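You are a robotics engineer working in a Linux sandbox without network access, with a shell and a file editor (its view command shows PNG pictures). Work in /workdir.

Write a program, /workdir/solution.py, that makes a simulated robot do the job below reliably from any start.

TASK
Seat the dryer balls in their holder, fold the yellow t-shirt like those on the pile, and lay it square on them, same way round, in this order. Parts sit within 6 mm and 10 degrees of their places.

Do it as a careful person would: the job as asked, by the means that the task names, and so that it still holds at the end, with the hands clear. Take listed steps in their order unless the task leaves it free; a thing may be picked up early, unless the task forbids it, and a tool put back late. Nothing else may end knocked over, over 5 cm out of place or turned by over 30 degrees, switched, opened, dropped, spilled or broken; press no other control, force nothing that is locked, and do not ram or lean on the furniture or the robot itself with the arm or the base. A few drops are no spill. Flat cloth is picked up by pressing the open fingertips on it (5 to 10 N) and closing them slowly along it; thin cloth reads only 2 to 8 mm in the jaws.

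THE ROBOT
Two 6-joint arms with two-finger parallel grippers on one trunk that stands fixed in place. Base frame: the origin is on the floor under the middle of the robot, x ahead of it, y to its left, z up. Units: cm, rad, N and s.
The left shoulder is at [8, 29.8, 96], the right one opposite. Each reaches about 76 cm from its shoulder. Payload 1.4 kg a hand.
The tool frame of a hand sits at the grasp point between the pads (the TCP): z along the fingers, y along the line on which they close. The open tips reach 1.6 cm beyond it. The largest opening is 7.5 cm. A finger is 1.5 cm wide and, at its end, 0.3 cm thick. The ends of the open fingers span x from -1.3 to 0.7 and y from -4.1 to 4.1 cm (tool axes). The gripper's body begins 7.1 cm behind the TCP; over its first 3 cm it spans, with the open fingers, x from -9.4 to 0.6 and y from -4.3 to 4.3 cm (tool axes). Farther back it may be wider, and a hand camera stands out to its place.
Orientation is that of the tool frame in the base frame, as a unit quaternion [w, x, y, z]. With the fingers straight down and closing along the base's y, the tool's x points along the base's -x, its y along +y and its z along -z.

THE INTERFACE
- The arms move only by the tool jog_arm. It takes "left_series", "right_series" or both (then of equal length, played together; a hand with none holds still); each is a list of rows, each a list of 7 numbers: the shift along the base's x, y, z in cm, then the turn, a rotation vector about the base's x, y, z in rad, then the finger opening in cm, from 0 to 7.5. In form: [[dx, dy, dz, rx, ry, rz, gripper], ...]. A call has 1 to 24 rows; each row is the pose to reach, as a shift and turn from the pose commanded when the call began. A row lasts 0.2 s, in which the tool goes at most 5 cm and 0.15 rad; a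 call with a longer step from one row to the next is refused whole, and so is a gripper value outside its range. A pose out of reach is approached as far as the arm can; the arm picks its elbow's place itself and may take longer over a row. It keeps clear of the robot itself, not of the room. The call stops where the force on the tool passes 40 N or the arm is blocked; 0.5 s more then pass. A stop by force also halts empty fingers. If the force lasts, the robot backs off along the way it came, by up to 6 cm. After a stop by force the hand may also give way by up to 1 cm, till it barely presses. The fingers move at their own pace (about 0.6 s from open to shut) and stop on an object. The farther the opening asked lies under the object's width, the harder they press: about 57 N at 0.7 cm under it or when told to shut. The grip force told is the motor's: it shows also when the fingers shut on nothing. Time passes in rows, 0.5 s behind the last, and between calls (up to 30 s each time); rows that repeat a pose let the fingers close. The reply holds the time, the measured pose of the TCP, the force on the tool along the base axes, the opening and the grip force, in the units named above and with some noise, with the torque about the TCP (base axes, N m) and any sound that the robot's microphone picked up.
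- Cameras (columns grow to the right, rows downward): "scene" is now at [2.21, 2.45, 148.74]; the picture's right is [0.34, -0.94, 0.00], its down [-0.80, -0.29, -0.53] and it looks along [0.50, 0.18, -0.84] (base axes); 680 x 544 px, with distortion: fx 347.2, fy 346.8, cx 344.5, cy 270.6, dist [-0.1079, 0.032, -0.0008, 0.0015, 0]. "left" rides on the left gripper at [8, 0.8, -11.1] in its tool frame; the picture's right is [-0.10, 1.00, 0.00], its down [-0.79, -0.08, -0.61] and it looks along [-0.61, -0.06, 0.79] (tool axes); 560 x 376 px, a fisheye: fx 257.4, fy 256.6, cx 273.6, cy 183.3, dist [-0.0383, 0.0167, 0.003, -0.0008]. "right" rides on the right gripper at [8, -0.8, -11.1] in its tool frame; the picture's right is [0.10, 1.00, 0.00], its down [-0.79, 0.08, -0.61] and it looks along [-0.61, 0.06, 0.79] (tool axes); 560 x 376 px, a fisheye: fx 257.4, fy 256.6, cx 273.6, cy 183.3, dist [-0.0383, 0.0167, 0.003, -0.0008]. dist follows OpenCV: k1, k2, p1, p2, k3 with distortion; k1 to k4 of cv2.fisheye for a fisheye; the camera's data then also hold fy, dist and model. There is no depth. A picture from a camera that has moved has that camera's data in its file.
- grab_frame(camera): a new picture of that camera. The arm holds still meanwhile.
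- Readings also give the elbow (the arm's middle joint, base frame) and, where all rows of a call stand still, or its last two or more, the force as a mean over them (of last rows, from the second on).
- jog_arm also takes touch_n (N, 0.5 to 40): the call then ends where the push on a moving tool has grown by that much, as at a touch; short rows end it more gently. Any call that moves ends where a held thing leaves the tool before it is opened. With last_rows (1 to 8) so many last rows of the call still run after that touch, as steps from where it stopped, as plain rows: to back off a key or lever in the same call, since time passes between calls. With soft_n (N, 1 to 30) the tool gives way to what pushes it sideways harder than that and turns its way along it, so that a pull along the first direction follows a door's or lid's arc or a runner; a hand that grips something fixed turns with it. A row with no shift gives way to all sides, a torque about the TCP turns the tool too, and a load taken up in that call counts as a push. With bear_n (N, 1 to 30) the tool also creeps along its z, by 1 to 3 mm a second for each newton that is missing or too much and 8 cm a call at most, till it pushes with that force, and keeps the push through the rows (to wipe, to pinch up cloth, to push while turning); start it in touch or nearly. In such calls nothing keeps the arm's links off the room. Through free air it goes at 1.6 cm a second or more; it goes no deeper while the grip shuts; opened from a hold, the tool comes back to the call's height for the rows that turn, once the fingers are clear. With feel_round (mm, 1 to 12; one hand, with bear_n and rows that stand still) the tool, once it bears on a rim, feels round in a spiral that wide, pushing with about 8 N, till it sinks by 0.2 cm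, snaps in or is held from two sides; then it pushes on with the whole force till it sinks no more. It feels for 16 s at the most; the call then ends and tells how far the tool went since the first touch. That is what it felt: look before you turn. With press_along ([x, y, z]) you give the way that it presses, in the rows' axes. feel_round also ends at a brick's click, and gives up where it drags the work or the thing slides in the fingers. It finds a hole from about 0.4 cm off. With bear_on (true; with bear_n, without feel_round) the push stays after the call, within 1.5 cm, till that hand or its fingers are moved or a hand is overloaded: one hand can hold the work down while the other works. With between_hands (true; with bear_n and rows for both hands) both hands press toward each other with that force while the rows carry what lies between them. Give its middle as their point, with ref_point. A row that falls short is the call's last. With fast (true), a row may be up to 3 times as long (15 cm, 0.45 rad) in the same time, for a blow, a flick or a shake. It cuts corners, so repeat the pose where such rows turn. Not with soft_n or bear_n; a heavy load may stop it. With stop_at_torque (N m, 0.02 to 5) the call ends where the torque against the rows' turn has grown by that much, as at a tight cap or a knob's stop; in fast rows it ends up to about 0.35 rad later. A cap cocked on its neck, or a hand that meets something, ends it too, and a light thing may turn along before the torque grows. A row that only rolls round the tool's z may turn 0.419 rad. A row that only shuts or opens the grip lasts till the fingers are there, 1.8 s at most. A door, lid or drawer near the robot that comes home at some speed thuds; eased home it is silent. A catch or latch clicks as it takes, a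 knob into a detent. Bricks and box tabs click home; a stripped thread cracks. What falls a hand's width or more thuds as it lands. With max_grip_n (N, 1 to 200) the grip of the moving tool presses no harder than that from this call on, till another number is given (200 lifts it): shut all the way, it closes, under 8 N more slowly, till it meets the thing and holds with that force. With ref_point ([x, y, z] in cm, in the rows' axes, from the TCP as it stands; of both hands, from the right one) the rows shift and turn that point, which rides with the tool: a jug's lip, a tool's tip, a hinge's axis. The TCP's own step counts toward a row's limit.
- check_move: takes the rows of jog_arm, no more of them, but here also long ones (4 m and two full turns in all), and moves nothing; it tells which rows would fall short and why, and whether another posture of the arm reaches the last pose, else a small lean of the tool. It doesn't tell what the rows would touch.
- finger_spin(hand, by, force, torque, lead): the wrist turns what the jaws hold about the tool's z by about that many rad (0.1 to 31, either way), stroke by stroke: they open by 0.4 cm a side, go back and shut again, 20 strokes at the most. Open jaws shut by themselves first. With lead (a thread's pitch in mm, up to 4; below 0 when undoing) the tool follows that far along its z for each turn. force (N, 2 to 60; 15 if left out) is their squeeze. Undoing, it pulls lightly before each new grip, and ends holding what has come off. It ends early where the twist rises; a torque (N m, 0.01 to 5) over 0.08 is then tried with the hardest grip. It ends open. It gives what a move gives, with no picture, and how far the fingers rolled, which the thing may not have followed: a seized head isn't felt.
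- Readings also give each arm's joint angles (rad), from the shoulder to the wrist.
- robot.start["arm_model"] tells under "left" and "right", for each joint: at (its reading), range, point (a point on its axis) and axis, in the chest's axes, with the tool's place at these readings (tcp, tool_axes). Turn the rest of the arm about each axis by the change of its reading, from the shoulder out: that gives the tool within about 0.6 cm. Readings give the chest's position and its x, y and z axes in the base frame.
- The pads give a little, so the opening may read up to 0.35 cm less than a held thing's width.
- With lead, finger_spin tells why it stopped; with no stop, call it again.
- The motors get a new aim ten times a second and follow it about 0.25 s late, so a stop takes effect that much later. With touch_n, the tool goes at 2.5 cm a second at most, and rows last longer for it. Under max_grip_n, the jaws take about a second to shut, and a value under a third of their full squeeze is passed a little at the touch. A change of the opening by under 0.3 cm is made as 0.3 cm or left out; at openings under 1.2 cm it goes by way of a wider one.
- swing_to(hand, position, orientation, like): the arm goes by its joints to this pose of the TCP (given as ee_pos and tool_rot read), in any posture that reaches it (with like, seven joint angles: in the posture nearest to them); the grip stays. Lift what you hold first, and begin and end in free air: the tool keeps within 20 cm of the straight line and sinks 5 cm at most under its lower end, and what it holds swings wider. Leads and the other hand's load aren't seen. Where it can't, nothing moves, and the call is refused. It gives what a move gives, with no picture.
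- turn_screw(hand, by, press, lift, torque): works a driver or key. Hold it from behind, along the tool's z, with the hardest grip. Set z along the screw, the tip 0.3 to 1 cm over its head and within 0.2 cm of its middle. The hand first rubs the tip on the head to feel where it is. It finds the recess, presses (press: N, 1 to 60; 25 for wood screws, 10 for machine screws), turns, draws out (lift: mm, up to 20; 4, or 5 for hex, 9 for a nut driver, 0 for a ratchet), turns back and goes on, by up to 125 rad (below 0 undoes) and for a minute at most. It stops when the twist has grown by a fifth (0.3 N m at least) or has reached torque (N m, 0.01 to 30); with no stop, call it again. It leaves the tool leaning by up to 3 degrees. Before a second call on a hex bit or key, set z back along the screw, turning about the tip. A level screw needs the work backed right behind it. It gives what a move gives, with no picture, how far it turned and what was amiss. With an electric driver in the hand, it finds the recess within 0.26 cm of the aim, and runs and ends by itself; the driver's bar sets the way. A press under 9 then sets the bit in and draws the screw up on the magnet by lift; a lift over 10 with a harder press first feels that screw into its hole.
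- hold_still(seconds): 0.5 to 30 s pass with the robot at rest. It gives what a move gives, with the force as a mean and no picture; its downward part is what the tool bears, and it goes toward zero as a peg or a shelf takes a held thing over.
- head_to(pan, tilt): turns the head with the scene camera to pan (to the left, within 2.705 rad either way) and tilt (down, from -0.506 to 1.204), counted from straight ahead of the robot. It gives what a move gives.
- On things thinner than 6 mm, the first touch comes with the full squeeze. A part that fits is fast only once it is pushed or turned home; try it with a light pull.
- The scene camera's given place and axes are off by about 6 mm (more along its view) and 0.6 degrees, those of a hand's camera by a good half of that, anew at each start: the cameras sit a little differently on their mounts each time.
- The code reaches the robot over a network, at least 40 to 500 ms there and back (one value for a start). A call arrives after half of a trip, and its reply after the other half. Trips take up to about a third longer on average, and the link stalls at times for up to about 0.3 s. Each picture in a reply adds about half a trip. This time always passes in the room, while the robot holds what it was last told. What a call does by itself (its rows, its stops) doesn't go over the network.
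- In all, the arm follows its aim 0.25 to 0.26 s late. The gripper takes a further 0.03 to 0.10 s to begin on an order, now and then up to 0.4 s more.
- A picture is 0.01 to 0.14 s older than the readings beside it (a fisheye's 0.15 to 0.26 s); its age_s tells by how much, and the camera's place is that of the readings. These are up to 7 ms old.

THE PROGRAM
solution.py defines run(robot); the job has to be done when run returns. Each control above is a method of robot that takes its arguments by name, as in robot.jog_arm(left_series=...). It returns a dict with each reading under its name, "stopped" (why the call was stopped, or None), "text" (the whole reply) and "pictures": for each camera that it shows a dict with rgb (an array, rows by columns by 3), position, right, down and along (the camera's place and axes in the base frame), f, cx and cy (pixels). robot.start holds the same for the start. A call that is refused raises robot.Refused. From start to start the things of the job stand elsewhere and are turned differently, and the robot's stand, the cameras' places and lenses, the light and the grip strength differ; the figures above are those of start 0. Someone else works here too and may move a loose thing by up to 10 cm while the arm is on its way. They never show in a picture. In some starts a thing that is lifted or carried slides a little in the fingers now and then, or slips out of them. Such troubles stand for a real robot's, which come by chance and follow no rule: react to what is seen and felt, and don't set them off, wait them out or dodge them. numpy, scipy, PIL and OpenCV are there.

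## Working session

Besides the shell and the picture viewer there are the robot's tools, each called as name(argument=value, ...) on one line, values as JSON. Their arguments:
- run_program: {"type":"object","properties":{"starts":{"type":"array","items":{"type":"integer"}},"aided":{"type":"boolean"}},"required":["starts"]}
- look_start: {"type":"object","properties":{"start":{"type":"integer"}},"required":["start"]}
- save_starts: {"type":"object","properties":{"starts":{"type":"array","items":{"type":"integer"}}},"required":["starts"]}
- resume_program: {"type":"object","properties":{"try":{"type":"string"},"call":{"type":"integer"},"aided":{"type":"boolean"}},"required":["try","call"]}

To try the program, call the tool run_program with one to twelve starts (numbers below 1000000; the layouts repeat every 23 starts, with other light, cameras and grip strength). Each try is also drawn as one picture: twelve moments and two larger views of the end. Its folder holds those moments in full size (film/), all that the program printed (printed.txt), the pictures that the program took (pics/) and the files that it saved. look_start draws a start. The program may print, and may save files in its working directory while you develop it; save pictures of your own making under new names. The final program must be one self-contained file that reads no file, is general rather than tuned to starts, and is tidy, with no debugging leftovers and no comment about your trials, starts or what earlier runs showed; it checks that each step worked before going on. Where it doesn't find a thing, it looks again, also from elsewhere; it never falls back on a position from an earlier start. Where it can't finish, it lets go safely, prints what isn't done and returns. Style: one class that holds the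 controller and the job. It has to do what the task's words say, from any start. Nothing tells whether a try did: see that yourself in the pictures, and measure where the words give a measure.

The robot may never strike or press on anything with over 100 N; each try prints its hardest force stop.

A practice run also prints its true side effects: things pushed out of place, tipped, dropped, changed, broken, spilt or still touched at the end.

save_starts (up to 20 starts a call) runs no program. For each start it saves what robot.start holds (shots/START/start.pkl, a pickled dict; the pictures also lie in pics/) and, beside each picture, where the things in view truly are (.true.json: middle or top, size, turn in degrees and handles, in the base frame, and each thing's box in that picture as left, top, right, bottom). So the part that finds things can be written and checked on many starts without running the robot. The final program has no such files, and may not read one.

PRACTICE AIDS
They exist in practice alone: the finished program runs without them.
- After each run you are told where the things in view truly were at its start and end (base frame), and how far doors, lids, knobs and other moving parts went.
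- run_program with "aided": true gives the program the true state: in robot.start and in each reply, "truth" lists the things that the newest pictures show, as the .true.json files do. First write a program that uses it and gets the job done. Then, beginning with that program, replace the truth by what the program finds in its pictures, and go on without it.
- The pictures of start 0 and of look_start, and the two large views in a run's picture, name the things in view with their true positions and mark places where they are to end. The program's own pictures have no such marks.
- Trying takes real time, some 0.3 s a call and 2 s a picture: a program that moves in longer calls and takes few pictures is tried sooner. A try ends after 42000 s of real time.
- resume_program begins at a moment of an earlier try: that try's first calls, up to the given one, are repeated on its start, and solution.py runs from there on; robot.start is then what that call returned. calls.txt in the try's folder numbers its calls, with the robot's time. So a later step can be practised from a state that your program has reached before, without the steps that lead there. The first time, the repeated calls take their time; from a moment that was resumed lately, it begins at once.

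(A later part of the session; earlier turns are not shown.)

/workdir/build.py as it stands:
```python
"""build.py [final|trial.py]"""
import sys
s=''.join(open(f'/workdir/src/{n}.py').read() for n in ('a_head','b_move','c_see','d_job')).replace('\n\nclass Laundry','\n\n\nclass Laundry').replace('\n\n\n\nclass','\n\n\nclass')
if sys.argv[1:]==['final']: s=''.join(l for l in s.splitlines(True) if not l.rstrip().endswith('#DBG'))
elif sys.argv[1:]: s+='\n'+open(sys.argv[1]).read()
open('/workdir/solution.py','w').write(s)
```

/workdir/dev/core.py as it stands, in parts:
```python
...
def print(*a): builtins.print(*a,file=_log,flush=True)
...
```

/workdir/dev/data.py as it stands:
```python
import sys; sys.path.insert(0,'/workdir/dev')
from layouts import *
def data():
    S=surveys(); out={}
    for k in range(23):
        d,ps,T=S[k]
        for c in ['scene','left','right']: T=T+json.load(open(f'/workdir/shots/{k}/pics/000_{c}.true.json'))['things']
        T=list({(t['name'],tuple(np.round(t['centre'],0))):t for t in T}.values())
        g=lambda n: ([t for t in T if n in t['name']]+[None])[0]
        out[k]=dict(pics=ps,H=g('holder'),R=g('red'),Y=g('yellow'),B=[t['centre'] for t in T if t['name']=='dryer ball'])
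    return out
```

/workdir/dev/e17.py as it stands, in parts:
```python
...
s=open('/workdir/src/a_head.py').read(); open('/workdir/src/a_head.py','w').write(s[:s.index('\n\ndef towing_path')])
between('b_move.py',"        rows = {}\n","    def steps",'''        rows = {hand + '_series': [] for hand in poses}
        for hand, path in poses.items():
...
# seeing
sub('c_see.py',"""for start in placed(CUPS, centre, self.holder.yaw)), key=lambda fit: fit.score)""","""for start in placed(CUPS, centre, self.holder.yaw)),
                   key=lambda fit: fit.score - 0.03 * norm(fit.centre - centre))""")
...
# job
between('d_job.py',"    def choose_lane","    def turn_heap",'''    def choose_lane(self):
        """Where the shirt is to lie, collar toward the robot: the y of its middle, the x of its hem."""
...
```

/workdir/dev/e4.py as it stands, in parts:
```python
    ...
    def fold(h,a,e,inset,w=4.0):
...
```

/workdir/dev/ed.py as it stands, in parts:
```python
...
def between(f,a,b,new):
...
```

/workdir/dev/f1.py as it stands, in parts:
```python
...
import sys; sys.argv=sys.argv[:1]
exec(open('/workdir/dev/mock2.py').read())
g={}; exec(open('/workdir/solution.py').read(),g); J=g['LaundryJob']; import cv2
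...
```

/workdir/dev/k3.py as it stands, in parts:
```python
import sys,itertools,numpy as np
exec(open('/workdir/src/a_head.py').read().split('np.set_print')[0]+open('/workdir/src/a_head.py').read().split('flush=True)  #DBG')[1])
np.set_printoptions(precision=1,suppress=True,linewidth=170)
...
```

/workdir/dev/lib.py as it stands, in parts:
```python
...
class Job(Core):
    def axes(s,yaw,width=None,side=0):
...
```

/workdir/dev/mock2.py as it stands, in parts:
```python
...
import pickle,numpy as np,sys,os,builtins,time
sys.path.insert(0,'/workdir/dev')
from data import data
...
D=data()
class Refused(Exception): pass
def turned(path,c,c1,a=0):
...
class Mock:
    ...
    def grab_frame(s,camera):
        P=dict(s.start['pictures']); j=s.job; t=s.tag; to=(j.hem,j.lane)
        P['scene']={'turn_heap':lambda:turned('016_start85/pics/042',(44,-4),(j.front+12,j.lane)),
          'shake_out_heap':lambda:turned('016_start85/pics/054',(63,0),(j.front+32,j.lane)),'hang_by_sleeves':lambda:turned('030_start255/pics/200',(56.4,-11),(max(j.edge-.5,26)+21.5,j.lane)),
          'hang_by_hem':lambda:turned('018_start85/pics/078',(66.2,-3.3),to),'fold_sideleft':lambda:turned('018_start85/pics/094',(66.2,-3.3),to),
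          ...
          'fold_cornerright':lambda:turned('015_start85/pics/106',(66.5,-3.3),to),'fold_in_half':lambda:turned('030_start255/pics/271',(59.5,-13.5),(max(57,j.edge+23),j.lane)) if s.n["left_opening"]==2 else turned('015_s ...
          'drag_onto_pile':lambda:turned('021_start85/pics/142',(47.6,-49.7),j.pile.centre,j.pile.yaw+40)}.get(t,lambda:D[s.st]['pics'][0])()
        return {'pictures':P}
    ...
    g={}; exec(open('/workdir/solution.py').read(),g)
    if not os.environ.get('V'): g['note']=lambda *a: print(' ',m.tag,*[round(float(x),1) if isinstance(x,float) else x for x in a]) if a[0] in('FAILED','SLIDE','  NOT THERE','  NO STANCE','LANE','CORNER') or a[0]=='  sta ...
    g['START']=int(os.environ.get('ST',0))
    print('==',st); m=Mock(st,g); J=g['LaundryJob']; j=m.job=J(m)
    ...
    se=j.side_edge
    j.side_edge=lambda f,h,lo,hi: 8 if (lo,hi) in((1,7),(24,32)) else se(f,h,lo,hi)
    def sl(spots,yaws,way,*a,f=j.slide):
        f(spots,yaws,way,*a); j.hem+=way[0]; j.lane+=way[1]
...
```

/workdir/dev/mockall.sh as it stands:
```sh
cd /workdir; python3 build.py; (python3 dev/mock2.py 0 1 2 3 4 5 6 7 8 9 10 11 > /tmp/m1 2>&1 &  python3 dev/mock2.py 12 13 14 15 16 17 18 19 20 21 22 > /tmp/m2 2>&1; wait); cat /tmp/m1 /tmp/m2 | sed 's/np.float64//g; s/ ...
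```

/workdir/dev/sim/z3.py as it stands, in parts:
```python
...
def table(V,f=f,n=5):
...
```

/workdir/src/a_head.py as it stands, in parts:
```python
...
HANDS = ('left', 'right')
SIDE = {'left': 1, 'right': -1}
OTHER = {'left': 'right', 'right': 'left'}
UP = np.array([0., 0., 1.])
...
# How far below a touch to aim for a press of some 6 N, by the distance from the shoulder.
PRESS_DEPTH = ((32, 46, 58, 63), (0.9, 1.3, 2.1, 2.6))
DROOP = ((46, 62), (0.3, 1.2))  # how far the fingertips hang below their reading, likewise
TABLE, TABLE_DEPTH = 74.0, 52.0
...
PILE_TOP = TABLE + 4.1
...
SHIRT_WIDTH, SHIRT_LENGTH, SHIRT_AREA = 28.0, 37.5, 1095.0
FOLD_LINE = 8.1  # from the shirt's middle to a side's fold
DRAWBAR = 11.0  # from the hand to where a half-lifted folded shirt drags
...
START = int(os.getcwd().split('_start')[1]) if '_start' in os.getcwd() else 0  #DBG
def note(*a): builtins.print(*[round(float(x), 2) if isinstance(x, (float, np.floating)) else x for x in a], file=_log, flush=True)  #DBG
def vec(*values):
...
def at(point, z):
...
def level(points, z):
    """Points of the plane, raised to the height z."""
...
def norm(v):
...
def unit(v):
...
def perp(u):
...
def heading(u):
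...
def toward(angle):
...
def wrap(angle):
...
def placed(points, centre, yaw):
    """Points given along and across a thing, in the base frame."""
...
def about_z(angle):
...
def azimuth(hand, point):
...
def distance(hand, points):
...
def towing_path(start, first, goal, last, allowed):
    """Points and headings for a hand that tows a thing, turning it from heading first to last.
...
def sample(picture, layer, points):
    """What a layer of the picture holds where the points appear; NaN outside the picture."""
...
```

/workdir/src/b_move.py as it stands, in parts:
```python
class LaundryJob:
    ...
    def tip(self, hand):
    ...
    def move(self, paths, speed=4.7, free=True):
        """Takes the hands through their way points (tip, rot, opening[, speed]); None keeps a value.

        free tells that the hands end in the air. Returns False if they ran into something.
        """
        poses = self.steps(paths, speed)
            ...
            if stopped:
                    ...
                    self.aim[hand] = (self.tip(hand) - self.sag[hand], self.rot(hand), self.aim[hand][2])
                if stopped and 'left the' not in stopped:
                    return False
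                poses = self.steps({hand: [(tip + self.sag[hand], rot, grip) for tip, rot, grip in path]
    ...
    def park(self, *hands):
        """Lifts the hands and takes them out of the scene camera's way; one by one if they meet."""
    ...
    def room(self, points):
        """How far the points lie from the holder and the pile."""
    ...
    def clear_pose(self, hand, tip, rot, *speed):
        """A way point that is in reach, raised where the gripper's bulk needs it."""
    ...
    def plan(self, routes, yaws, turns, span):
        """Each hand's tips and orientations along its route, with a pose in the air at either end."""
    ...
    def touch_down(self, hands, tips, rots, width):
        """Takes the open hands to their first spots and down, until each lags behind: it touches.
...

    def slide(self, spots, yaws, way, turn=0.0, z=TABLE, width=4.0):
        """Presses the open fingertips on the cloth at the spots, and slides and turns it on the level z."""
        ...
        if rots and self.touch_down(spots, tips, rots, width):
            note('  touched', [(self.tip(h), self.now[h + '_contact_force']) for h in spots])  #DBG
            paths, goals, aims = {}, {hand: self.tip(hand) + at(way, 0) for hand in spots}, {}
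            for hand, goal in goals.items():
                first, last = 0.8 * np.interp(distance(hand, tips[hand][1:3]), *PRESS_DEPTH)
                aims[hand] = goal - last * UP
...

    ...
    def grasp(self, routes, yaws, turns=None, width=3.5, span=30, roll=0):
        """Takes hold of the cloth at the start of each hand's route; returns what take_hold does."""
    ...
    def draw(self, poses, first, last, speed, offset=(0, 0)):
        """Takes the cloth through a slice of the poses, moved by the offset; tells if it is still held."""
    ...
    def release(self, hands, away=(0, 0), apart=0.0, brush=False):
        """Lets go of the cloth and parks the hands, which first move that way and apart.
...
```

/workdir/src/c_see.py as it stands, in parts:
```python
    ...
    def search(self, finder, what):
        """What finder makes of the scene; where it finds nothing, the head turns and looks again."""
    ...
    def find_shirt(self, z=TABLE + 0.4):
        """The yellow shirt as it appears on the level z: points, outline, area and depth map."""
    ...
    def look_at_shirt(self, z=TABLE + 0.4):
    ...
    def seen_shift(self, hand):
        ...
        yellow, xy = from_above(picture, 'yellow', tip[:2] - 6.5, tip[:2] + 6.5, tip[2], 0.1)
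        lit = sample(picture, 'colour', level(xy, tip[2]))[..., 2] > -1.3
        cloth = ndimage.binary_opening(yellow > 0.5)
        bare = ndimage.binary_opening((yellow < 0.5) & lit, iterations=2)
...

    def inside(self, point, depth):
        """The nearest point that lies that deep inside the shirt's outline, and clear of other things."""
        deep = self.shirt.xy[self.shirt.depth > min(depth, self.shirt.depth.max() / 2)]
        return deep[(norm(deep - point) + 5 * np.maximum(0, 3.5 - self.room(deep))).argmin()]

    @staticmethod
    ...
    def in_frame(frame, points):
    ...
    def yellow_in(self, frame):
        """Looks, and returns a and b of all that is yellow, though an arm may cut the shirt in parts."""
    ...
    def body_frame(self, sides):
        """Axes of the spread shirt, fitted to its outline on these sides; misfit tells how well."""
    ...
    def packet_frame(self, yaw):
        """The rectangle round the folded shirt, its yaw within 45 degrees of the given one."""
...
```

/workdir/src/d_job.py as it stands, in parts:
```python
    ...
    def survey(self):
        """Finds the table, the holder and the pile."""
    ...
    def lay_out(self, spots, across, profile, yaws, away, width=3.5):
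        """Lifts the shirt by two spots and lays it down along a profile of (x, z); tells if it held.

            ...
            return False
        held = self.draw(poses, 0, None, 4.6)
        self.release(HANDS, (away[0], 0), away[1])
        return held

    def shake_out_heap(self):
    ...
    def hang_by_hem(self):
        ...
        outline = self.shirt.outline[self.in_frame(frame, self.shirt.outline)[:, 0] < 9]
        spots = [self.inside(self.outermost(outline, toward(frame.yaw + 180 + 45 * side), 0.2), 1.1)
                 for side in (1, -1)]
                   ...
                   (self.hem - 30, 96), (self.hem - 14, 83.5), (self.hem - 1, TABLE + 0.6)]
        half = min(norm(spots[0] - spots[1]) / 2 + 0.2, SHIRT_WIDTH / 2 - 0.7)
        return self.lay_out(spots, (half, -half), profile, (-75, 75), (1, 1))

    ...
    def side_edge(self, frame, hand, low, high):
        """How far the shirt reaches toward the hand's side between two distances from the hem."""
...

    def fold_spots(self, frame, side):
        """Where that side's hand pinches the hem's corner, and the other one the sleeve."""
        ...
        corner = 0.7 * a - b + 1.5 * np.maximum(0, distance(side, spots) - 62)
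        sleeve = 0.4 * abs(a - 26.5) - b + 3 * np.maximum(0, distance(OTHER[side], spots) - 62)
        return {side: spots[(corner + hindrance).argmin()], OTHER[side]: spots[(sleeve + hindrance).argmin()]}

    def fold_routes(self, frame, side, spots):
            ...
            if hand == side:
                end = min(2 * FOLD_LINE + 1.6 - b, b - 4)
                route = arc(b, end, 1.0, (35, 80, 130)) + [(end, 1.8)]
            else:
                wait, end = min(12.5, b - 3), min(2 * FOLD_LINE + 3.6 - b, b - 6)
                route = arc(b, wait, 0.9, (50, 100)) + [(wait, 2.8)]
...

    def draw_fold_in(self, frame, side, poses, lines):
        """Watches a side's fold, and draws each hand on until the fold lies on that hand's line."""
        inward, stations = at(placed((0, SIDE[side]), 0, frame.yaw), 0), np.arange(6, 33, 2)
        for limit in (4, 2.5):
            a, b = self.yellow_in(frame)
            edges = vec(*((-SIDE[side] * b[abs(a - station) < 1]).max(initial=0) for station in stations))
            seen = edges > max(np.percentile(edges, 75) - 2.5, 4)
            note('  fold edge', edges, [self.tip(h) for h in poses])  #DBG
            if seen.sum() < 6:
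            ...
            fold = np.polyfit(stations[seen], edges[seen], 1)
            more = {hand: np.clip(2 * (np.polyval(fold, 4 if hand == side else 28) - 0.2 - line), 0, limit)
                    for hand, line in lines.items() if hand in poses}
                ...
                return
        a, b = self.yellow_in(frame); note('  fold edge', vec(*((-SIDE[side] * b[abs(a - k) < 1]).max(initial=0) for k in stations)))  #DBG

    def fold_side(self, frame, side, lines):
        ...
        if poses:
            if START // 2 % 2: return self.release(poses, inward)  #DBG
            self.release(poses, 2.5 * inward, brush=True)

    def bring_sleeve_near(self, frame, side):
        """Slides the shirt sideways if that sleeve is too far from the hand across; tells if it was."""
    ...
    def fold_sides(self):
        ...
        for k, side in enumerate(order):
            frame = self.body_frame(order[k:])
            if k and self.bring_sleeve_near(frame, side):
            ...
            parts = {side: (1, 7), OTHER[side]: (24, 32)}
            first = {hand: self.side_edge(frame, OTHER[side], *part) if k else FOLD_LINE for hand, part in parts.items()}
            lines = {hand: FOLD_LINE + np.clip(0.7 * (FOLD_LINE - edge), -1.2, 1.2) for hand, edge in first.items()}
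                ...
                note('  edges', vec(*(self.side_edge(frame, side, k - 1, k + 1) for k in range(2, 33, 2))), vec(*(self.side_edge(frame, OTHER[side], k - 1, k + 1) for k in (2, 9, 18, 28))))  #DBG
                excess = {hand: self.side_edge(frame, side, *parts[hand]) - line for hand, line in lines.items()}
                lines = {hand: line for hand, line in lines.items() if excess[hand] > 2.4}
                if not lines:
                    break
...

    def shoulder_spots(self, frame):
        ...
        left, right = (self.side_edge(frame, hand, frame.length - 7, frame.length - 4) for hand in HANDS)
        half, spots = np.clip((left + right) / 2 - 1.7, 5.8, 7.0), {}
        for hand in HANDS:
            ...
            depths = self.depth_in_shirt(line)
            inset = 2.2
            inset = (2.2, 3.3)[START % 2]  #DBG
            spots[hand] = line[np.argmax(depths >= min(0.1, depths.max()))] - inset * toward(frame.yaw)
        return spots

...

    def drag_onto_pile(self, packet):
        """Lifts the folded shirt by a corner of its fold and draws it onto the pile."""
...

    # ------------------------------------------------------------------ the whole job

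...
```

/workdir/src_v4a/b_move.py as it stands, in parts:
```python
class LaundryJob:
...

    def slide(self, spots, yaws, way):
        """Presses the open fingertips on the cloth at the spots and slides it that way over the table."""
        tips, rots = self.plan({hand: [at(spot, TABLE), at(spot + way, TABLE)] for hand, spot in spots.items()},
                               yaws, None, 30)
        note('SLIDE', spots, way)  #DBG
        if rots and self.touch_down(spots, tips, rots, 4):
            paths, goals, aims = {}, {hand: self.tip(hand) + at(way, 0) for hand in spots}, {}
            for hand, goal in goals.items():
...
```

View /tmp/a.png

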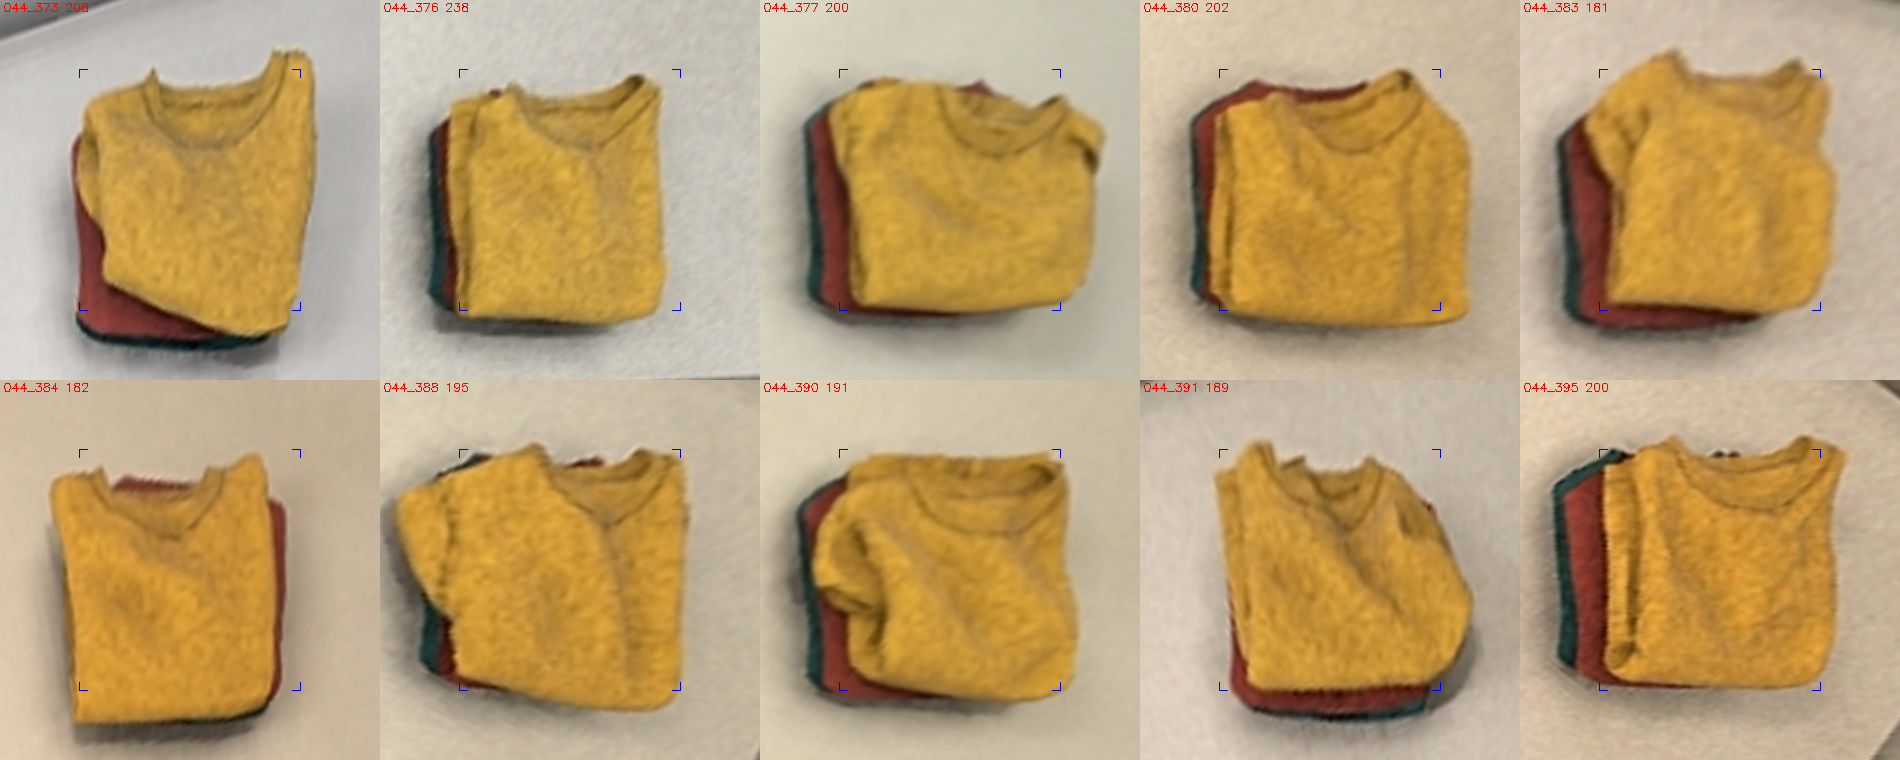

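```bash
cd /workdir; cp -r src src_v7; cat > /tmp/e.py <<'EOF'
import sys; sys.path.insert(0,'/workdir/dev'); from ed import sub, between
sub('a_head.py',"(0.9, 1.3, 2.1, 2.6))","(1.0, 1.5, 2.6, 3.1))")
sub('a_head.py',"FOLD_LINE = 8.1 ","FOLD_LINE = 7.8 ")
sub('b_move.py',"""                if stopped and 'left the' not in stopped:
""","""                if stopped and ('left the' not in stopped or min(map(self.opening, paths)) < 0.1):
""")
sub('b_move.py',"free tells that the hands end in the air. Returns False if they ran into something.",
 "free tells that the hands end in the air. Returns False if they ran into something or lost the cloth.")
between('b_move.py',"    def slide(self","            note('  touched'",'''    def slide(self, spots, yaws, way):
        """Presses the open fingertips on the cloth at the spots, and slides it over the table."""
        tips, rots = self.plan({hand: [at(spot, TABLE), at(spot + way, TABLE)] for hand, spot in spots.items()},
                               yaws, None, 30)
        note('SLIDE', spots, way)  #DBG
        if rots and self.touch_down(spots, tips, rots, 4):
''')
sub('b_move.py',"first, last = 0.8 * np.interp","first, last = 0.7 * np.interp")
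sub('c_see.py',"""        lit = sample(picture, 'colour', level(xy, tip[2]))[..., 2] > -1.3
""","""        colour = sample(picture, 'colour', level(xy, tip[2]))
        lit = (colour[..., 2] > -1.3) | (colour[..., 0] > colour[..., 1] + 0.4)
""")
sub('c_see.py',"""        return deep[(norm(deep - point) + 5 * np.maximum(0, 3.5 - self.room(deep))).argmin()]
""","""        hindrance = np.maximum(0, 3.5 - self.room(deep)) + np.maximum(0, self.edge + 1.5 - deep[:, 0])
        return deep[(norm(deep - point) + 5 * hindrance * (self.shirt.z < PILE_TOP)).argmin()]
""")
sub('d_job.py',"""        held = self.draw(poses, 0, None, 4.6)
        self.release(HANDS, (away[0], 0), away[1])
        return held
""","""        if self.draw(poses, 0, None, 4.6):
            self.release(HANDS, (away[0], 0), away[1])
            return True
        self.draw({hand: [path[0], (path[0][0] - 8.5 * UP, path[0][1])] for hand, path in poses.items()}, 0, None, 3)
        self.release(HANDS)
        return False
""")
sub('d_job.py',"45 * side), 0.2), 1.1)","45 * side), 0.2), 1.3)")
sub('d_job.py',"return self.lay_out(spots, (half, -half), profile, (-75, 75), (1, 1))","return self.lay_out(spots, (half, -half), profile, (-75, 75), (1, 1), width=3.3)")
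sub('d_job.py',"SHIRT_WIDTH / 2 - 0.7)","SHIRT_WIDTH / 2 - 0.8)")
sub('d_job.py',"    def fold_spots(self",'''    def stroke_sleeve(self, frame, side, depth):
        """Holds the shirt down with one hand while the other strokes a sleeve outward; tells if it could."""
        mirror, across = vec(1, -SIDE[side]), OTHER[side]
        stroke = placed([(26.5, b) for b in range(6, 23)] * mirror, frame.origin, frame.yaw)
        stroke = stroke[np.cumsum(self.room(stroke) < 3.5) == 0]
        note('STROKE', side, depth, 'extent', self.side_edge(frame, side, 24, 30), 'to', len(stroke) + 5)  #DBG
        if len(stroke) < 13:
            return False
        anchor = at(placed((26.5, -7) * mirror, frame.origin, frame.yaw), TABLE)
        tips, rots = self.plan({side: level(stroke[[0, -1]], TABLE), across: [anchor] * 2},
                               {hand: frame.yaw - 180 - 75 * SIDE[hand] for hand in HANDS}, None, 30)
        if rots is None:
            return False
        if self.touch_down(HANDS, tips, rots, 4.5):
            note('  touched', [(self.tip(h), self.now[h + '_contact_force']) for h in tips])  #DBG
            start, held = self.tip(side) - depth * UP, self.tip(across)
            end = start + at(stroke[-1] - stroke[0], 0)
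            pressed = (held - 1.2 * np.interp(distance(across, held), *PRESS_DEPTH) * UP, None, None, 0.7)
            self.move({side: [(start, None, None), self.clear_pose(side, end, rots[side][2], 2)],
                       across: [pressed] * 2}, free=False)
            note('  stroked', [(self.tip(h), self.now[h + '_contact_force']) for h in tips])  #DBG
            self.move({side: [self.clear_pose(side, end + rise * UP, rots[side][2], 2.5) for rise in (3, 5, 7)],
                       across: [pressed, (held + 1.5 * UP, None, None, 1.5), (held + 7 * UP, None, None)]})
        self.park(*HANDS)
        return True

    def open_sleeves(self, sides):
        """Strokes out those sleeves on these sides that lie curled; returns the shirt's axes."""
        frame = self.body_frame(sides)
        depths = (0.1, 0.6)
        depths = depths[::(1, -1)[START % 2]]  #DBG
        for side, depth in itertools.product(sides, depths):
            if self.side_edge(frame, side, 24, 30) < 19.3 and self.stroke_sleeve(frame, side, depth):
                self.look_at_shirt()
                frame = self.body_frame(sides)
        return frame

    def fold_spots(self''')
sub('d_job.py',"0.4 * abs(a - 26.5)","0.4 * abs(a - 28.5)")
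sub('d_job.py',"min(2 * FOLD_LINE + 1.6 - b, b - 4)","min(2 * FOLD_LINE + 4.2 - b, b - 4.5)")
sub('d_job.py',"min(2 * FOLD_LINE + 3.6 - b, b - 6)","min(2 * FOLD_LINE + 6.2 - b, b - 6)")
sub('d_job.py','''        """Watches a side's fold, and draws each hand on until the fold lies on that hand's line."""
''','''        """Watches a side's fold, and draws each hand on until the fold lies on that hand's line.

        A pinch drags the whole shirt a little; its other edge shows by how much.
        """
''')
sub('d_job.py',"""            edges = vec(*((-SIDE[side] * b[abs(a - station) < 1]).max(initial=0) for station in stations))
""","""            dragged = frame.other_edge - (SIDE[side] * b[abs(a - 4) < 3]).max(initial=0)
            edges = vec(*((-SIDE[side] * b[abs(a - station) < 1]).max(initial=0) for station in stations))
            edges -= dragged if abs(dragged) < 3.5 else 1
""")
sub('d_job.py',"note('  fold edge', edges, [self.tip(h) for h in poses])","note('  fold edge', edges, 'dragged', dragged, [self.tip(h) for h in poses])")
sub('d_job.py'," - 0.2 - line), 0, limit)"," - line), 0, limit)")
sub('d_job.py',"""        a, b = self.yellow_in(frame); note('  fold edge', vec(*((-SIDE[side] * b[abs(a - k) < 1]).max(initial=0) for k in stations)))  #DBG
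""","")
sub('d_job.py',"""            if START // 2 % 2: return self.release(poses, inward)  #DBG
""","")
between('d_job.py',"            frame = self.body_frame(order[k:])","            first = {hand",'''            if k and self.bring_sleeve_near(self.body_frame([side]), side):
                self.look_at_shirt()
            frame = self.open_sleeves(order[k:])
            parts = {side: (1, 7), OTHER[side]: (24, 32)}
            frame.other_edge = self.side_edge(frame, OTHER[side], *parts[side])
''')
sub('d_job.py',"""                excess = {hand: self.side_edge(frame, side, *parts[hand]) - line for hand, line in lines.items()}
                lines = {hand: line for hand, line in lines.items() if excess[hand] > 2.4}
""","""                dragged = frame.other_edge - self.side_edge(frame, OTHER[side], *parts[side])
                excess = {hand: self.side_edge(frame, side, *parts[hand]) - dragged - line for hand, line in lines.items()}
                note('  excess', excess)  #DBG
                lines = {hand: line for hand, line in lines.items() if excess[hand] > 2}
""")
sub('d_job.py',"np.clip((left + right) / 2 - 1.7, 5.8, 7.0)","np.clip((left + right) / 2 - 1.7, 5.0, 7.0)")
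sub('d_job.py',"""            inset = 2.2
            inset = (2.2, 3.3)[START % 2]  #DBG
""","")
sub('d_job.py',"- inset * toward(frame.yaw)","- 2.4 * toward(frame.yaw)")
between('d_job.py',"    def drag_onto_pile","    # ------------------------------------------------------------------ the whole job",'''    def corner_of_fold(self, packet, side, centre):
        """A spot in a corner of the fold, its place with the shirt's middle at centre, and the way to that."""
        spot = self.inside(placed(vec(-packet.length, SIDE[side] * packet.width) / 2, packet.origin, packet.yaw), 1.1)
        goal = placed(self.in_frame(packet, spot), centre, self.pile.yaw)
        return spot, goal, unit(centre - goal)

    @staticmethod
    def landing(goal, back):
        """The last points of a corner's way down onto the pile."""
        return [at(goal + k * back, PILE_TOP + z) for k, z in ((4.5, 7.5), (1.5, 3), (0, 1.5))]

    def look_at_stack(self):
        """The folded shirt on the pile, with how far it lies off and askew."""
        self.look_at_shirt(PILE_TOP + 1.2)
        packet = self.packet_frame(self.pile.yaw)
        packet.off, packet.askew = packet.origin - self.pile.centre, packet.yaw - self.pile.yaw
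        note('WATCH', placed(packet.off, 0, -self.pile.yaw), packet.askew, packet.length, packet.width)  #DBG
        return packet

    def drag_onto_pile(self, packet):
        """Lifts the folded shirt by the right corner of its fold and draws it onto the pile.

        It aims a little away from the left corner, since a pull there can only bring the shirt nearer.
        """
        pile = self.pile
        spot, goal, back = self.corner_of_fold(packet, 'right', pile.centre + 1.3 * toward(pile.yaw - 45))
        first, turn = heading(spot - packet.origin), wrap(pile.yaw - packet.yaw)
        points, headings, gone = towing_path(
            spot, first, goal + 6.3 * back, first + turn,
            lambda p: (distance('right', p) < 69) & (p[:, 0] < self.edge + TABLE_DEPTH - 7))
        points[:, 0] = np.minimum(points[:, 0], self.edge + TABLE_DEPTH - 5)
        heights = np.minimum(np.interp(gone, (0, 6, 14), (4.5, 9, 15)), np.interp(gone[-1] - gone, (22, 32), (14.5, 13)))
        route = [at(spot, TABLE), *level(points, TABLE + heights), *self.landing(goal, back)]
        turns = [about_z(angle - first) for angle in (first, *headings)] + [about_z(turn)] * 3
        note('DRAG', spot, goal, 'turn', turn, 'lift', 14.5)  #DBG
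        poses = self.grasp({'right': route}, {'right': wrap(first + 90)}, turns, width=4, roll=6)
        if poses is None:
            return False
        held = self.draw(poses, 0, None, 2.5) and self.square_on_pile(poses, back)
        self.release(['right'], -1.5 * back, brush=True)
        return held

    def square_on_pile(self, poses, back):
        """Looks how the held shirt lies on the pile, and lifts, draws and lays its corner till it is square."""
        moved = np.zeros(2)
        for _ in range(3):
            packet = self.look_at_stack()
            short, aside = packet.off @ back, 15 * np.radians(packet.askew)
            if short < 0.6 and abs(aside) < 0.9:
                break
            moved += np.clip(aside, -3, 3) * perp(back) - np.clip(short, -1, 3.5) * back
            if not self.draw(poses, -3, None, 2, moved):
                return False
        return True

    def pull_into_place(self, packet):
        """Pulls the shirt on the pile by the left corner of its fold."""
        spot, goal, back = self.corner_of_fold(packet, 'left', self.pile.centre)
        facing = azimuth('right', spot)
        note('PULL', spot, goal)  #DBG
        poses = self.grasp({'right': [at(spot, PILE_TOP), *self.landing(goal - 0.7 * back, back)]},
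                           {'right': facing + (heading(back) - facing) % 180 - 90}, None, 3.3, 45)
        if poses is not None:
            self.draw(poses, 0, None, 2)
            self.release(['right'], -1.5 * back, brush=True)

    def stack_shirt(self):
        for _ in range(3):
            self.survey()
            self.shirt = self.search(lambda: self.find_shirt(TABLE + 1.2), 'the folded t-shirt')
            if self.drag_onto_pile(self.packet_frame(0)):
                break
        packet = self.look_at_stack()
        for _ in range(2):
            if packet.off @ toward(self.pile.yaw - 45) > 0.9:
                self.pull_into_place(packet)
                packet = self.look_at_stack()
        note('RESULT', placed(packet.off, 0, -self.pile.yaw), packet.askew, packet.length, packet.width)  #DBG
        if norm(packet.off) > 2.5 or abs(packet.askew) > 10 or max(packet.length, packet.width) > 23:
            raise RuntimeError('the t-shirt does not lie square on the pile')

''')
EOF
python3 /tmp/e.py; grep -n "def yellow_in" -A8 src/c_see.py | head -5; sed -i "s/'drag_onto_pile':lambda:turned('021_start85\/pics\/142',(47.6,-49.7),j.pile.centre,j.pile.yaw+40)/'drag_onto_pile':lambda:turned('021_start85\/pics\/142',(47.6,-49.7),j.pile.centre+2*g_toward(j.pile.yaw-45),j.pile.yaw+40)/; s/^class Refused/def g_toward(a): return np.array([np.cos(np.radians(a)),np.sin(np.radians(a))])\nclass Refused/" dev/mock2.py
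python3 - <<'EOF'
s=open('/workdir/dev/mock2.py').read()
s=s.replace("8 if (lo,hi) in((1,7),(24,32)) else se(f,h,lo,hi)","8 if (lo,hi) in((1,7),(24,32)) else 15 if (lo,hi)==(24,30) else se(f,h,lo,hi)")
s=s.replace("'LANE','CORNER')","'LANE','CORNER','PULL')").replace("    def sl(spots","    def ss(f,side,d,o=j.stroke_sleeve):\n        if d>.3: return False\n        r=o(f,side,d); r or print('  nostroke',side); return r\n    j.stroke_sleeve=ss\n    def sl(spots")
s=s.replace("g['START']=int(os.environ.get('ST',0))","g['START']=0")
open('/workdir/dev/mock2.py','w').write(s)
EOF
bash dev/mockall.sh | cut -c1-700
```

```text
301:    def yellow_in(self, frame):
302-        """Looks, and returns a and b of all that is yellow, though an arm may cut the shirt in parts."""
303-        self.look()
304-        yellow, xy = from_above(self.scene, 'yellow', frame.origin - (45, 32), frame.origin + (10, 32),
305-                                TABLE + 0.6, 0.2)

 0; LANE 6.0 gap -1.5 hem 65.0 edge 31.8 reach 62.3; fold_sideleft stance [(7, 36, 42), (-50, 43, 43)] gap 5.2 cost 85.3; fold_in_half stance [(-50, 28, 28), (60, 28, 31)] gap 5.0 cost 62.7; fold_in_half SLIDE {'left': ([52.1, 11.2]), 'right': ([53.1, -0.4])} [4.2 0.4]; fold_in_half stance [(-70, 20, 20), (80, 28, 34)] gap 3.7 cost 58.9;Not done: lay it on the pile; the t-shirt does not lie square on the pile.; drag_onto_pile FAILED the t-shirt does not lie square on the pile;
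 1; LANE -10.0 gap 1.5 hem 63.0 edge 26.4 reach 62.2; fold_sideleft SLIDE {'right': ([ 58.6, -11. ]), 'left': ([35.5, -6.9])} [0. 6.5]; fold_in_half stance [(-70, 20, 25), (80, 28, 28)] gap 3.7 cost 58.7;Not done: lay it on the pile; the t-shirt does not lie square on the pile.; drag_onto_pile FAILED the t-shirt does not lie square on the pile;
 2; LANE -10.0 gap 1.8 hem 64.0 edge 31.2 reach 63.1; fold_sideleft SLIDE {'right': ([ 59.7, -11. ]), 'left': ([36.6, -6.9])} [0. 7.]; fold_in_half stance [(-50, 20, 23), (60, 36, 36)] gap 5.0 cost 67.8; fold_in_half SLIDE {'left': ([51.1, 2.2]), 'right': ([52.1, -9.4])} [4.6 0.4]; fold_in_half stance [(-70, 20, 22), (80, 28, 30)] gap 3.7 cost 59.0;Not done: lay it on the pile; the t-shirt does not lie square on the pile.; drag_onto_pile FAILED the t-shirt does not lie square on the pile;
 3; LANE -2.0 gap 1.1 hem 64.0 edge 30.4 reach 59.9; fold_in_half stance [(-50, 28, 28), (60, 28, 28)] gap 5.0 cost 62.7; fold_in_half SLIDE {'left': ([51.1, 3.2]), 'right': ([52.1, -8.4])} [3.9 0.4]; fold_in_half stance [(-70, 20, 22), (80, 28, 30)] gap 3.7 cost 58.9;Not done: lay it on the pile; the t-shirt does not lie square on the pile.; drag_onto_pile FAILED the t-shirt does not lie square on the pile;
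 4; LANE -13.0 gap 0.8 hem 58.0 edge 22.8 reach 59.3; fold_sideleft SLIDE {'right': ([ 53.7, -14. ]), 'left': ([30.6, -9.9])} [0. 6.5]; fold_in_half stance [(-50, 20, 20), (60, 36, 36)] gap 5.0 cost 67.8; fold_in_half SLIDE {'left': ([45.1, -1.4]), 'right': ([ 46.1, -13. ])} [3.4 0.3]; fold_in_half stance [(-70, 20, 25), (80, 28, 28)] gap 3.7 cost 58.9;Not done: lay it on the pile; the t-shirt does not lie square on the pile.; drag_onto_pile FAILED the t-shirt does not lie square on the pile;
 5; LANE -2.0 gap 4.0 hem 66.0 edge 32.4 reach 61.8; fold_sideright stance [(15, 36, 39), (-54, 50, 50)] gap 4.1 cost 82.2; fold_in_half stance [(-50, 28, 28), (60, 28, 28)] gap 5.0 cost 62.7; fold_in_half SLIDE {'left': ([53.1, 3.2]), 'right': ([54.1, -8.4])} [3.9 0.4]; fold_in_half stance [(-70, 20, 22), (80, 28, 30)] gap 3.7 cost 58.9;Not done: lay it on the pile; the t-shirt does not lie square on the pile.; drag_onto_pile FAILED the t-shirt does not lie square on the pile;
 6; LANE -4.0 gap 1.3 hem 63.0 edge 26.8 reach 59.7; fold_in_half stance [(-70, 20, 25), (80, 28, 30)] gap 3.7 cost 58.8;Not done: lay it on the pile; the t-shirt does not lie square on the pile.; drag_onto_pile FAILED the t-shirt does not lie square on the pile;
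 7; LANE 0.0 gap 4.9 hem 63.0 edge 20.8 reach 58.3; fold_in_half stance [(-70, 20, 20), (80, 28, 30)] gap 3.7 cost 58.8;Not done: lay it on the pile; the t-shirt does not lie square on the pile.; drag_onto_pile FAILED the t-shirt does not lie square on the pile;
 8; LANE -18.0 gap 0.6 hem 60.0 edge 26.4 reach 63.7; fold_sideleft SLIDE {'right': ([ 55.7, -19. ]), 'left': ([ 32.6, -14.9])} [ 0. 12.5]; fold_in_half stance [(-50, 20, 20), (60, 36, 36)] gap 5.0 cost 67.8; fold_in_half SLIDE {'left': ([47.1, -0.4]), 'right': ([ 48.1, -12. ])} [3.8 0.3]; fold_in_half stance [(-70, 20, 25), (80, 28, 28)] gap 3.7 cost 59.0;Not done: lay it on the pile; the t-shirt does not lie square on the pile.; drag_onto_pile FAILED the t-shirt does not lie square on the pile;
 9; LANE -8.0 gap 1.4 hem 65.0 edge 36.2 reach 63.1; fold_sideleft SLIDE {'right': ([60.7, -9. ]), 'left': ([37.6, -4.9])} [0. 5.5]; fold_sideright stance [(15, 36, 36), (-55, 50, 50)] gap 4.6 cost 76.8; fold_in_half stance [(-50, 28, 34), (60, 28, 33)] gap 5.0 cost 62.7; fold_in_half SLIDE {'left': ([52.1, 2.6]), 'right': ([53.1, -9. ])} [8.6 0.8]; fold_in_half stance [(-70, 20, 22), (80, 28, 30)] gap 3.7 cost 59.0;Not done: lay it on the pile; the t-shirt does not lie square on the pile.; drag_onto_pile FAILED the t-shirt does not lie square on the pile;
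 10; LANE 10.0 gap 1.2 hem 63.0 edge 22.2 reach 62.2; fold_in_half stance [(-70, 20, 20), (80, 28, 37)] gap 3.7 cost 58.8;Not done: lay it on the pile; the t-shirt does not lie square on the pile.; drag_onto_pile FAILED the t-shirt does not lie square on the pile;
 11; LANE -2.0 gap 2.0 hem 63.0 edge 20.2 reach 59.0; fold_in_half stance [(-70, 20, 22), (80, 28, 30)] gap 3.7 cost 58.8;Not done: lay it on the pile; the t-shirt does not lie square on the pile.; drag_onto_pile FAILED the t-shirt does not lie square on the pile;
 12; LANE -15.0 gap -5.1 hem 61.0 edge 27.0 reach 62.9; nostroke right; fold_sideleft stance [(-2, 36, 47), (45, 36, 36)] gap 6.5 cost 112.6; fold_sideleft SLIDE {'right': ([ 56.6, -16. ]), 'left': ([ 33.5, -11.9])} [0. 8.]; fold_sideright stance [(11, 28, 28), (-76, 50, 50)] gap 4.2 cost 75.6; fold_in_half stance [(-50, 20, 23), (60, 36, 36)] gap 5.0 cost 67.8; fold_in_half SLIDE {'left': ([48.1, -1.8]), 'right': ([ 49.1, -13.4])} [3.5 0.3]; fold_in_half stance [(-70, 20, 28), (80, 28, 30)] gap 3.6 cost 60.4;Not done: lay it on the pile; the t-shirt does not lie square on the pile.; drag_onto_pile FAILED the t-shirt does not lie square on the pile;
 13; LANE -2.0 gap 3.5 hem 63.0 edge 27.8 reach 59.0; fold_in_half stance [(-50, 28, 28), (60, 28, 28)] gap 5.0 cost 62.7; fold_in_half SLIDE {'left': ([50.1, 3.2]), 'right': ([51.1, -8.4])} [2.3 0.2]; fold_in_half stance [(-70, 20, 22), (80, 28, 30)] gap 3.7 cost 58.9;Not done: lay it on the pile; the t-shirt does not lie square on the pile.; drag_onto_pile FAILED the t-shirt does not lie square on the pile;
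 14; LANE 2.0 gap 2.3 hem 66.0 edge 31.6 reach 61.8; fold_in_half stance [(-50, 28, 28), (60, 28, 28)] gap 5.0 cost 62.7; fold_in_half SLIDE {'left': ([53.1, 7.2]), 'right': ([54.1, -4.4])} [3.1 0.3]; fold_in_half stance [(-70, 20, 20), (80, 28, 30)] gap 3.7 cost 59.2;Not done: lay it on the pile; the t-shirt does not lie square on the pile.; drag_onto_pile FAILED the t-shirt does not lie square on the pile;
 15; LANE -2.0 gap 4.1 hem 66.0 edge 31.8 reach 61.8; fold_sideright stance [(15, 36, 39), (-54, 50, 50)] gap 4.1 cost 82.1; fold_in_half stance [(-50, 28, 28), (60, 28, 28)] gap 5.0 cost 62.7; fold_in_half SLIDE {'left': ([53.1, 3.2]), 'right': ([54.1, -8.4])} [3.3 0.3]; fold_in_half stance [(-70, 20, 22), (80, 28, 30)] gap 3.5 cost 61.7;Not done: lay it on the pile; the t-shirt does not lie square on the pile.; drag_onto_pile FAILED the t-shirt does not lie square on the pile;
 16; LANE -2.0 gap 4.1 hem 63.0 edge 26.6 reach 59.0; fold_in_half stance [(-70, 20, 22), (80, 28, 28)] gap 4.6 cost 47.4;Not done: lay it on the pile; the t-shirt does not lie square on the pile.; drag_onto_pile FAILED the t-shirt does not lie square on the pile;
 17; LANE 0.0 gap 7.5 hem 63.0 edge 26.4 reach 58.3; fold_in_half stance [(-70, 20, 20), (80, 28, 30)] gap 3.7 cost 58.8;Not done: lay it on the pile; the t-shirt does not lie square on the pile.; drag_onto_pile FAILED the t-shirt does not lie square on the pile;
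 18; LANE -4.0 gap 1.3 hem 59.0 edge 21.2 reach 56.0; fold_in_half stance [(-50, 28, 28), (60, 28, 28)] gap 5.0 cost 62.7; fold_in_half SLIDE {'left': ([46.1, 1.2]), 'right': ([ 47.1, -10.4])} [2.5 0.2]; fold_in_half stance [(-70, 20, 22), (80, 28, 28)] gap 3.7 cost 59.0;Not done: lay it on the pile; the t-shirt does not lie square on the pile.; drag_onto_pile FAILED the t-shirt does not lie square on the pile;
 19; LANE 0.0 gap 8.2 hem 65.0 edge 31.0 reach 60.3; fold_sideleft stance [(17, 36, 36), (-54, 50, 50)] gap 5.2 cost 76.8; fold_in_half stance [(-50, 28, 28), (60, 28, 28)] gap 5.0 cost 62.7; fold_in_half SLIDE {'left': ([52.1, 5.2]), 'right': ([53.1, -6.4])} [3.5 0.3]; fold_in_half stance [(-70, 20, 20), (80, 28, 30)] gap 3.6 cost 60.4;Not done: lay it on the pile; the t-shirt does not lie square on the pile.; drag_onto_pile FAILED the t-shirt does not lie square on the pile;
 20; LANE 0.0 gap 6.0 hem 63.0 edge 22.2 reach 58.3; fold_in_half stance [(-70, 20, 20), (80, 28, 30)] gap 3.7 cost 58.8;Not done: lay it on the pile; the t-shirt does not lie square on the pile.; drag_onto_pile FAILED the t-shirt does not lie square on the pile;
 21; LANE -3.0 gap 1.2 hem 65.0 edge 30.8 reach 61.2; fold_sideright stance [(14, 36, 36), (-56, 50, 50)] gap 4.6 cost 76.8; fold_in_half stance [(-50, 28, 28), (60, 28, 28)] gap 5.0 cost 62.7; fold_in_half SLIDE {'left': ([52.1, 2.2]), 'right': ([53.1, -9.4])} [3.3 0.3]; fold_in_half stance [(-70, 20, 22), (80, 28, 30)] gap 3.5 cost 61.7;Not done: lay it on the pile; the t-shirt does not lie square on the pile.; drag_onto_pile FAILED the t-shirt does not lie square on the pile;
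 22; LANE -5.0 gap 1.7 hem 66.0 edge 32.0 reach 62.9; fold_sideleft stance [(-7, 36, 42), (49, 36, 36)] gap 5.0 cost 79.8; fold_sideright stance [(12, 36, 36), (-72, 50, 50)] gap 4.7 cost 91.8; fold_in_half stance [(-50, 28, 28), (60, 28, 28)] gap 5.0 cost 62.7; fold_in_half SLIDE {'left': ([53.1, 0.2]), 'right': ([ 54.1, -11.4])} [3.5 0.3]; fold_in_half stance [(-70, 20, 25), (80, 28, 28)] gap 3.6 cost 60.4;Not done: lay it on the pile; the t-shirt does not lie square on the pile.; drag_onto_pile FAILED the t-shirt does not lie square on the pile;
```

```bash
cd /workdir; python3 - <<'EOF'
s=open('/workdir/dev/mock2.py').read()
s=s.replace("    def sl(spots","    def ls(o=j.look_at_stack):\n        p=o(); p.off=2*g_toward(j.pile.yaw-45); p.askew=0; p.length=p.width=19; return p\n    j.look_at_stack=ls\n    def sl(spots")
s=s.replace("'SLIDE','  NOT THERE','  NO STANCE','LANE','CORNER','PULL')","'  NOT THERE','  NO STANCE')").replace("(a[-1]>75 or a[-3]<2.5 or 'half' in m.tag)","(a[-1]>95 or a[-3]<2.5 or 'drag' in m.tag and a[-1]>15)")
open('/workdir/dev/mock2.py','w').write(s)
EOF
bash dev/mockall.sh | cut -c1-400; V=1 python3 dev/mock2.py 5 | grep -A4 -E 'STROKE|PULL' | cut -c1-200 | head -40
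```

```text
 0;
 1;
 2;
 3;
 4;
 5;
 6;
 7;
 8;
 9;
 10;
 11;
 12; nostroke right; fold_sideleft stance [(-2, 36, 47), (45, 36, 36)] gap 6.5 cost 112.6;
 13;
 14;
 15;
 16;
 17;
 18;
 19;
 20;
 21;
 22;
STROKE left 0.1 extent 15 to 22
  stance [(-72, 20, 20), (78, 28, 28)] gap 5.21 cost 47.36
  touched [(array([39.2,  2.7, 74.3]), [0.1, -0.6, 0.7]), (array([ 39.9, -10.3,  74.3]), [0.1, 0.5, 0.1])]
  stroked [(array([38.4, 18.7, 74.3]), [0.1, -0.6, 0.7]), (array([ 39.9, -10.3,  74.3]), [0.1, 0.5, 0.1])]
LOOK 166.9 5 area 1092 []
--
STROKE right 0.1 extent 15 to 22
  stance [(78, 20, 20), (-72, 28, 28)] gap 5.21 cost 47.36
  touched [(array([39.9, -9.3, 74.3]), [0.1, 0.5, 0.1]), (array([39.2,  3.7, 74.3]), [0.1, -0.6, 0.7])]
  stroked [(array([ 40.7, -25.2,  74.3]), [0.1, 0.5, 0.1]), (array([39.2,  3.7, 74.3]), [0.1, -0.6, 0.7])]
LOOK 184.0 5 area 1092 []
--
STROKE right 0.1 extent 15 to 22
  stance [(77, 20, 20), (-73, 28, 28)] gap 5.21 cost 47.36
  touched [(array([40.4, -8.8, 74.3]), [0.1, 0.5, 0.1]), (array([39.9,  4.2, 74.3]), [0.1, -0.6, 0.7])]
  stroked [(array([ 41. , -24.8,  74.3]), [0.1, 0.5, 0.1]), (array([39.9,  4.2, 74.3]), [0.1, -0.6, 0.7])]
LOOK 237.2 6 area 887 []
--
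PULL [ 55.2 -29.6] [ 57.9 -29.3]
  stance [(26, 10, 13)] gap 99 cost 1.0
  shift right no edge
  touch right [ 55.2 -29.6  74.6] target [ 55.2 -29.6  74.6] goal [ 55.5 -29.5] [0.1, 0.5, 0.1]
  closed right 353.0 [ 55.3 -29.5  74.3] [0.1, 0.5, 0.1] 0.3
--
PULL [ 55.2 -29.6] [ 57.9 -29.3]
  stance [(26, 10, 13)] gap 99 cost 1.0
  shift right no edge
  touch right [ 55.2 -29.6  74.6] target [ 55.2 -29.6  74.6] goal [ 55.5 -29.5] [0.1, 0.5, 0.1]
  closed right 375.6 [ 55.3 -29.5  74.3] [0.1, 0.5, 0.1] 0.3
```

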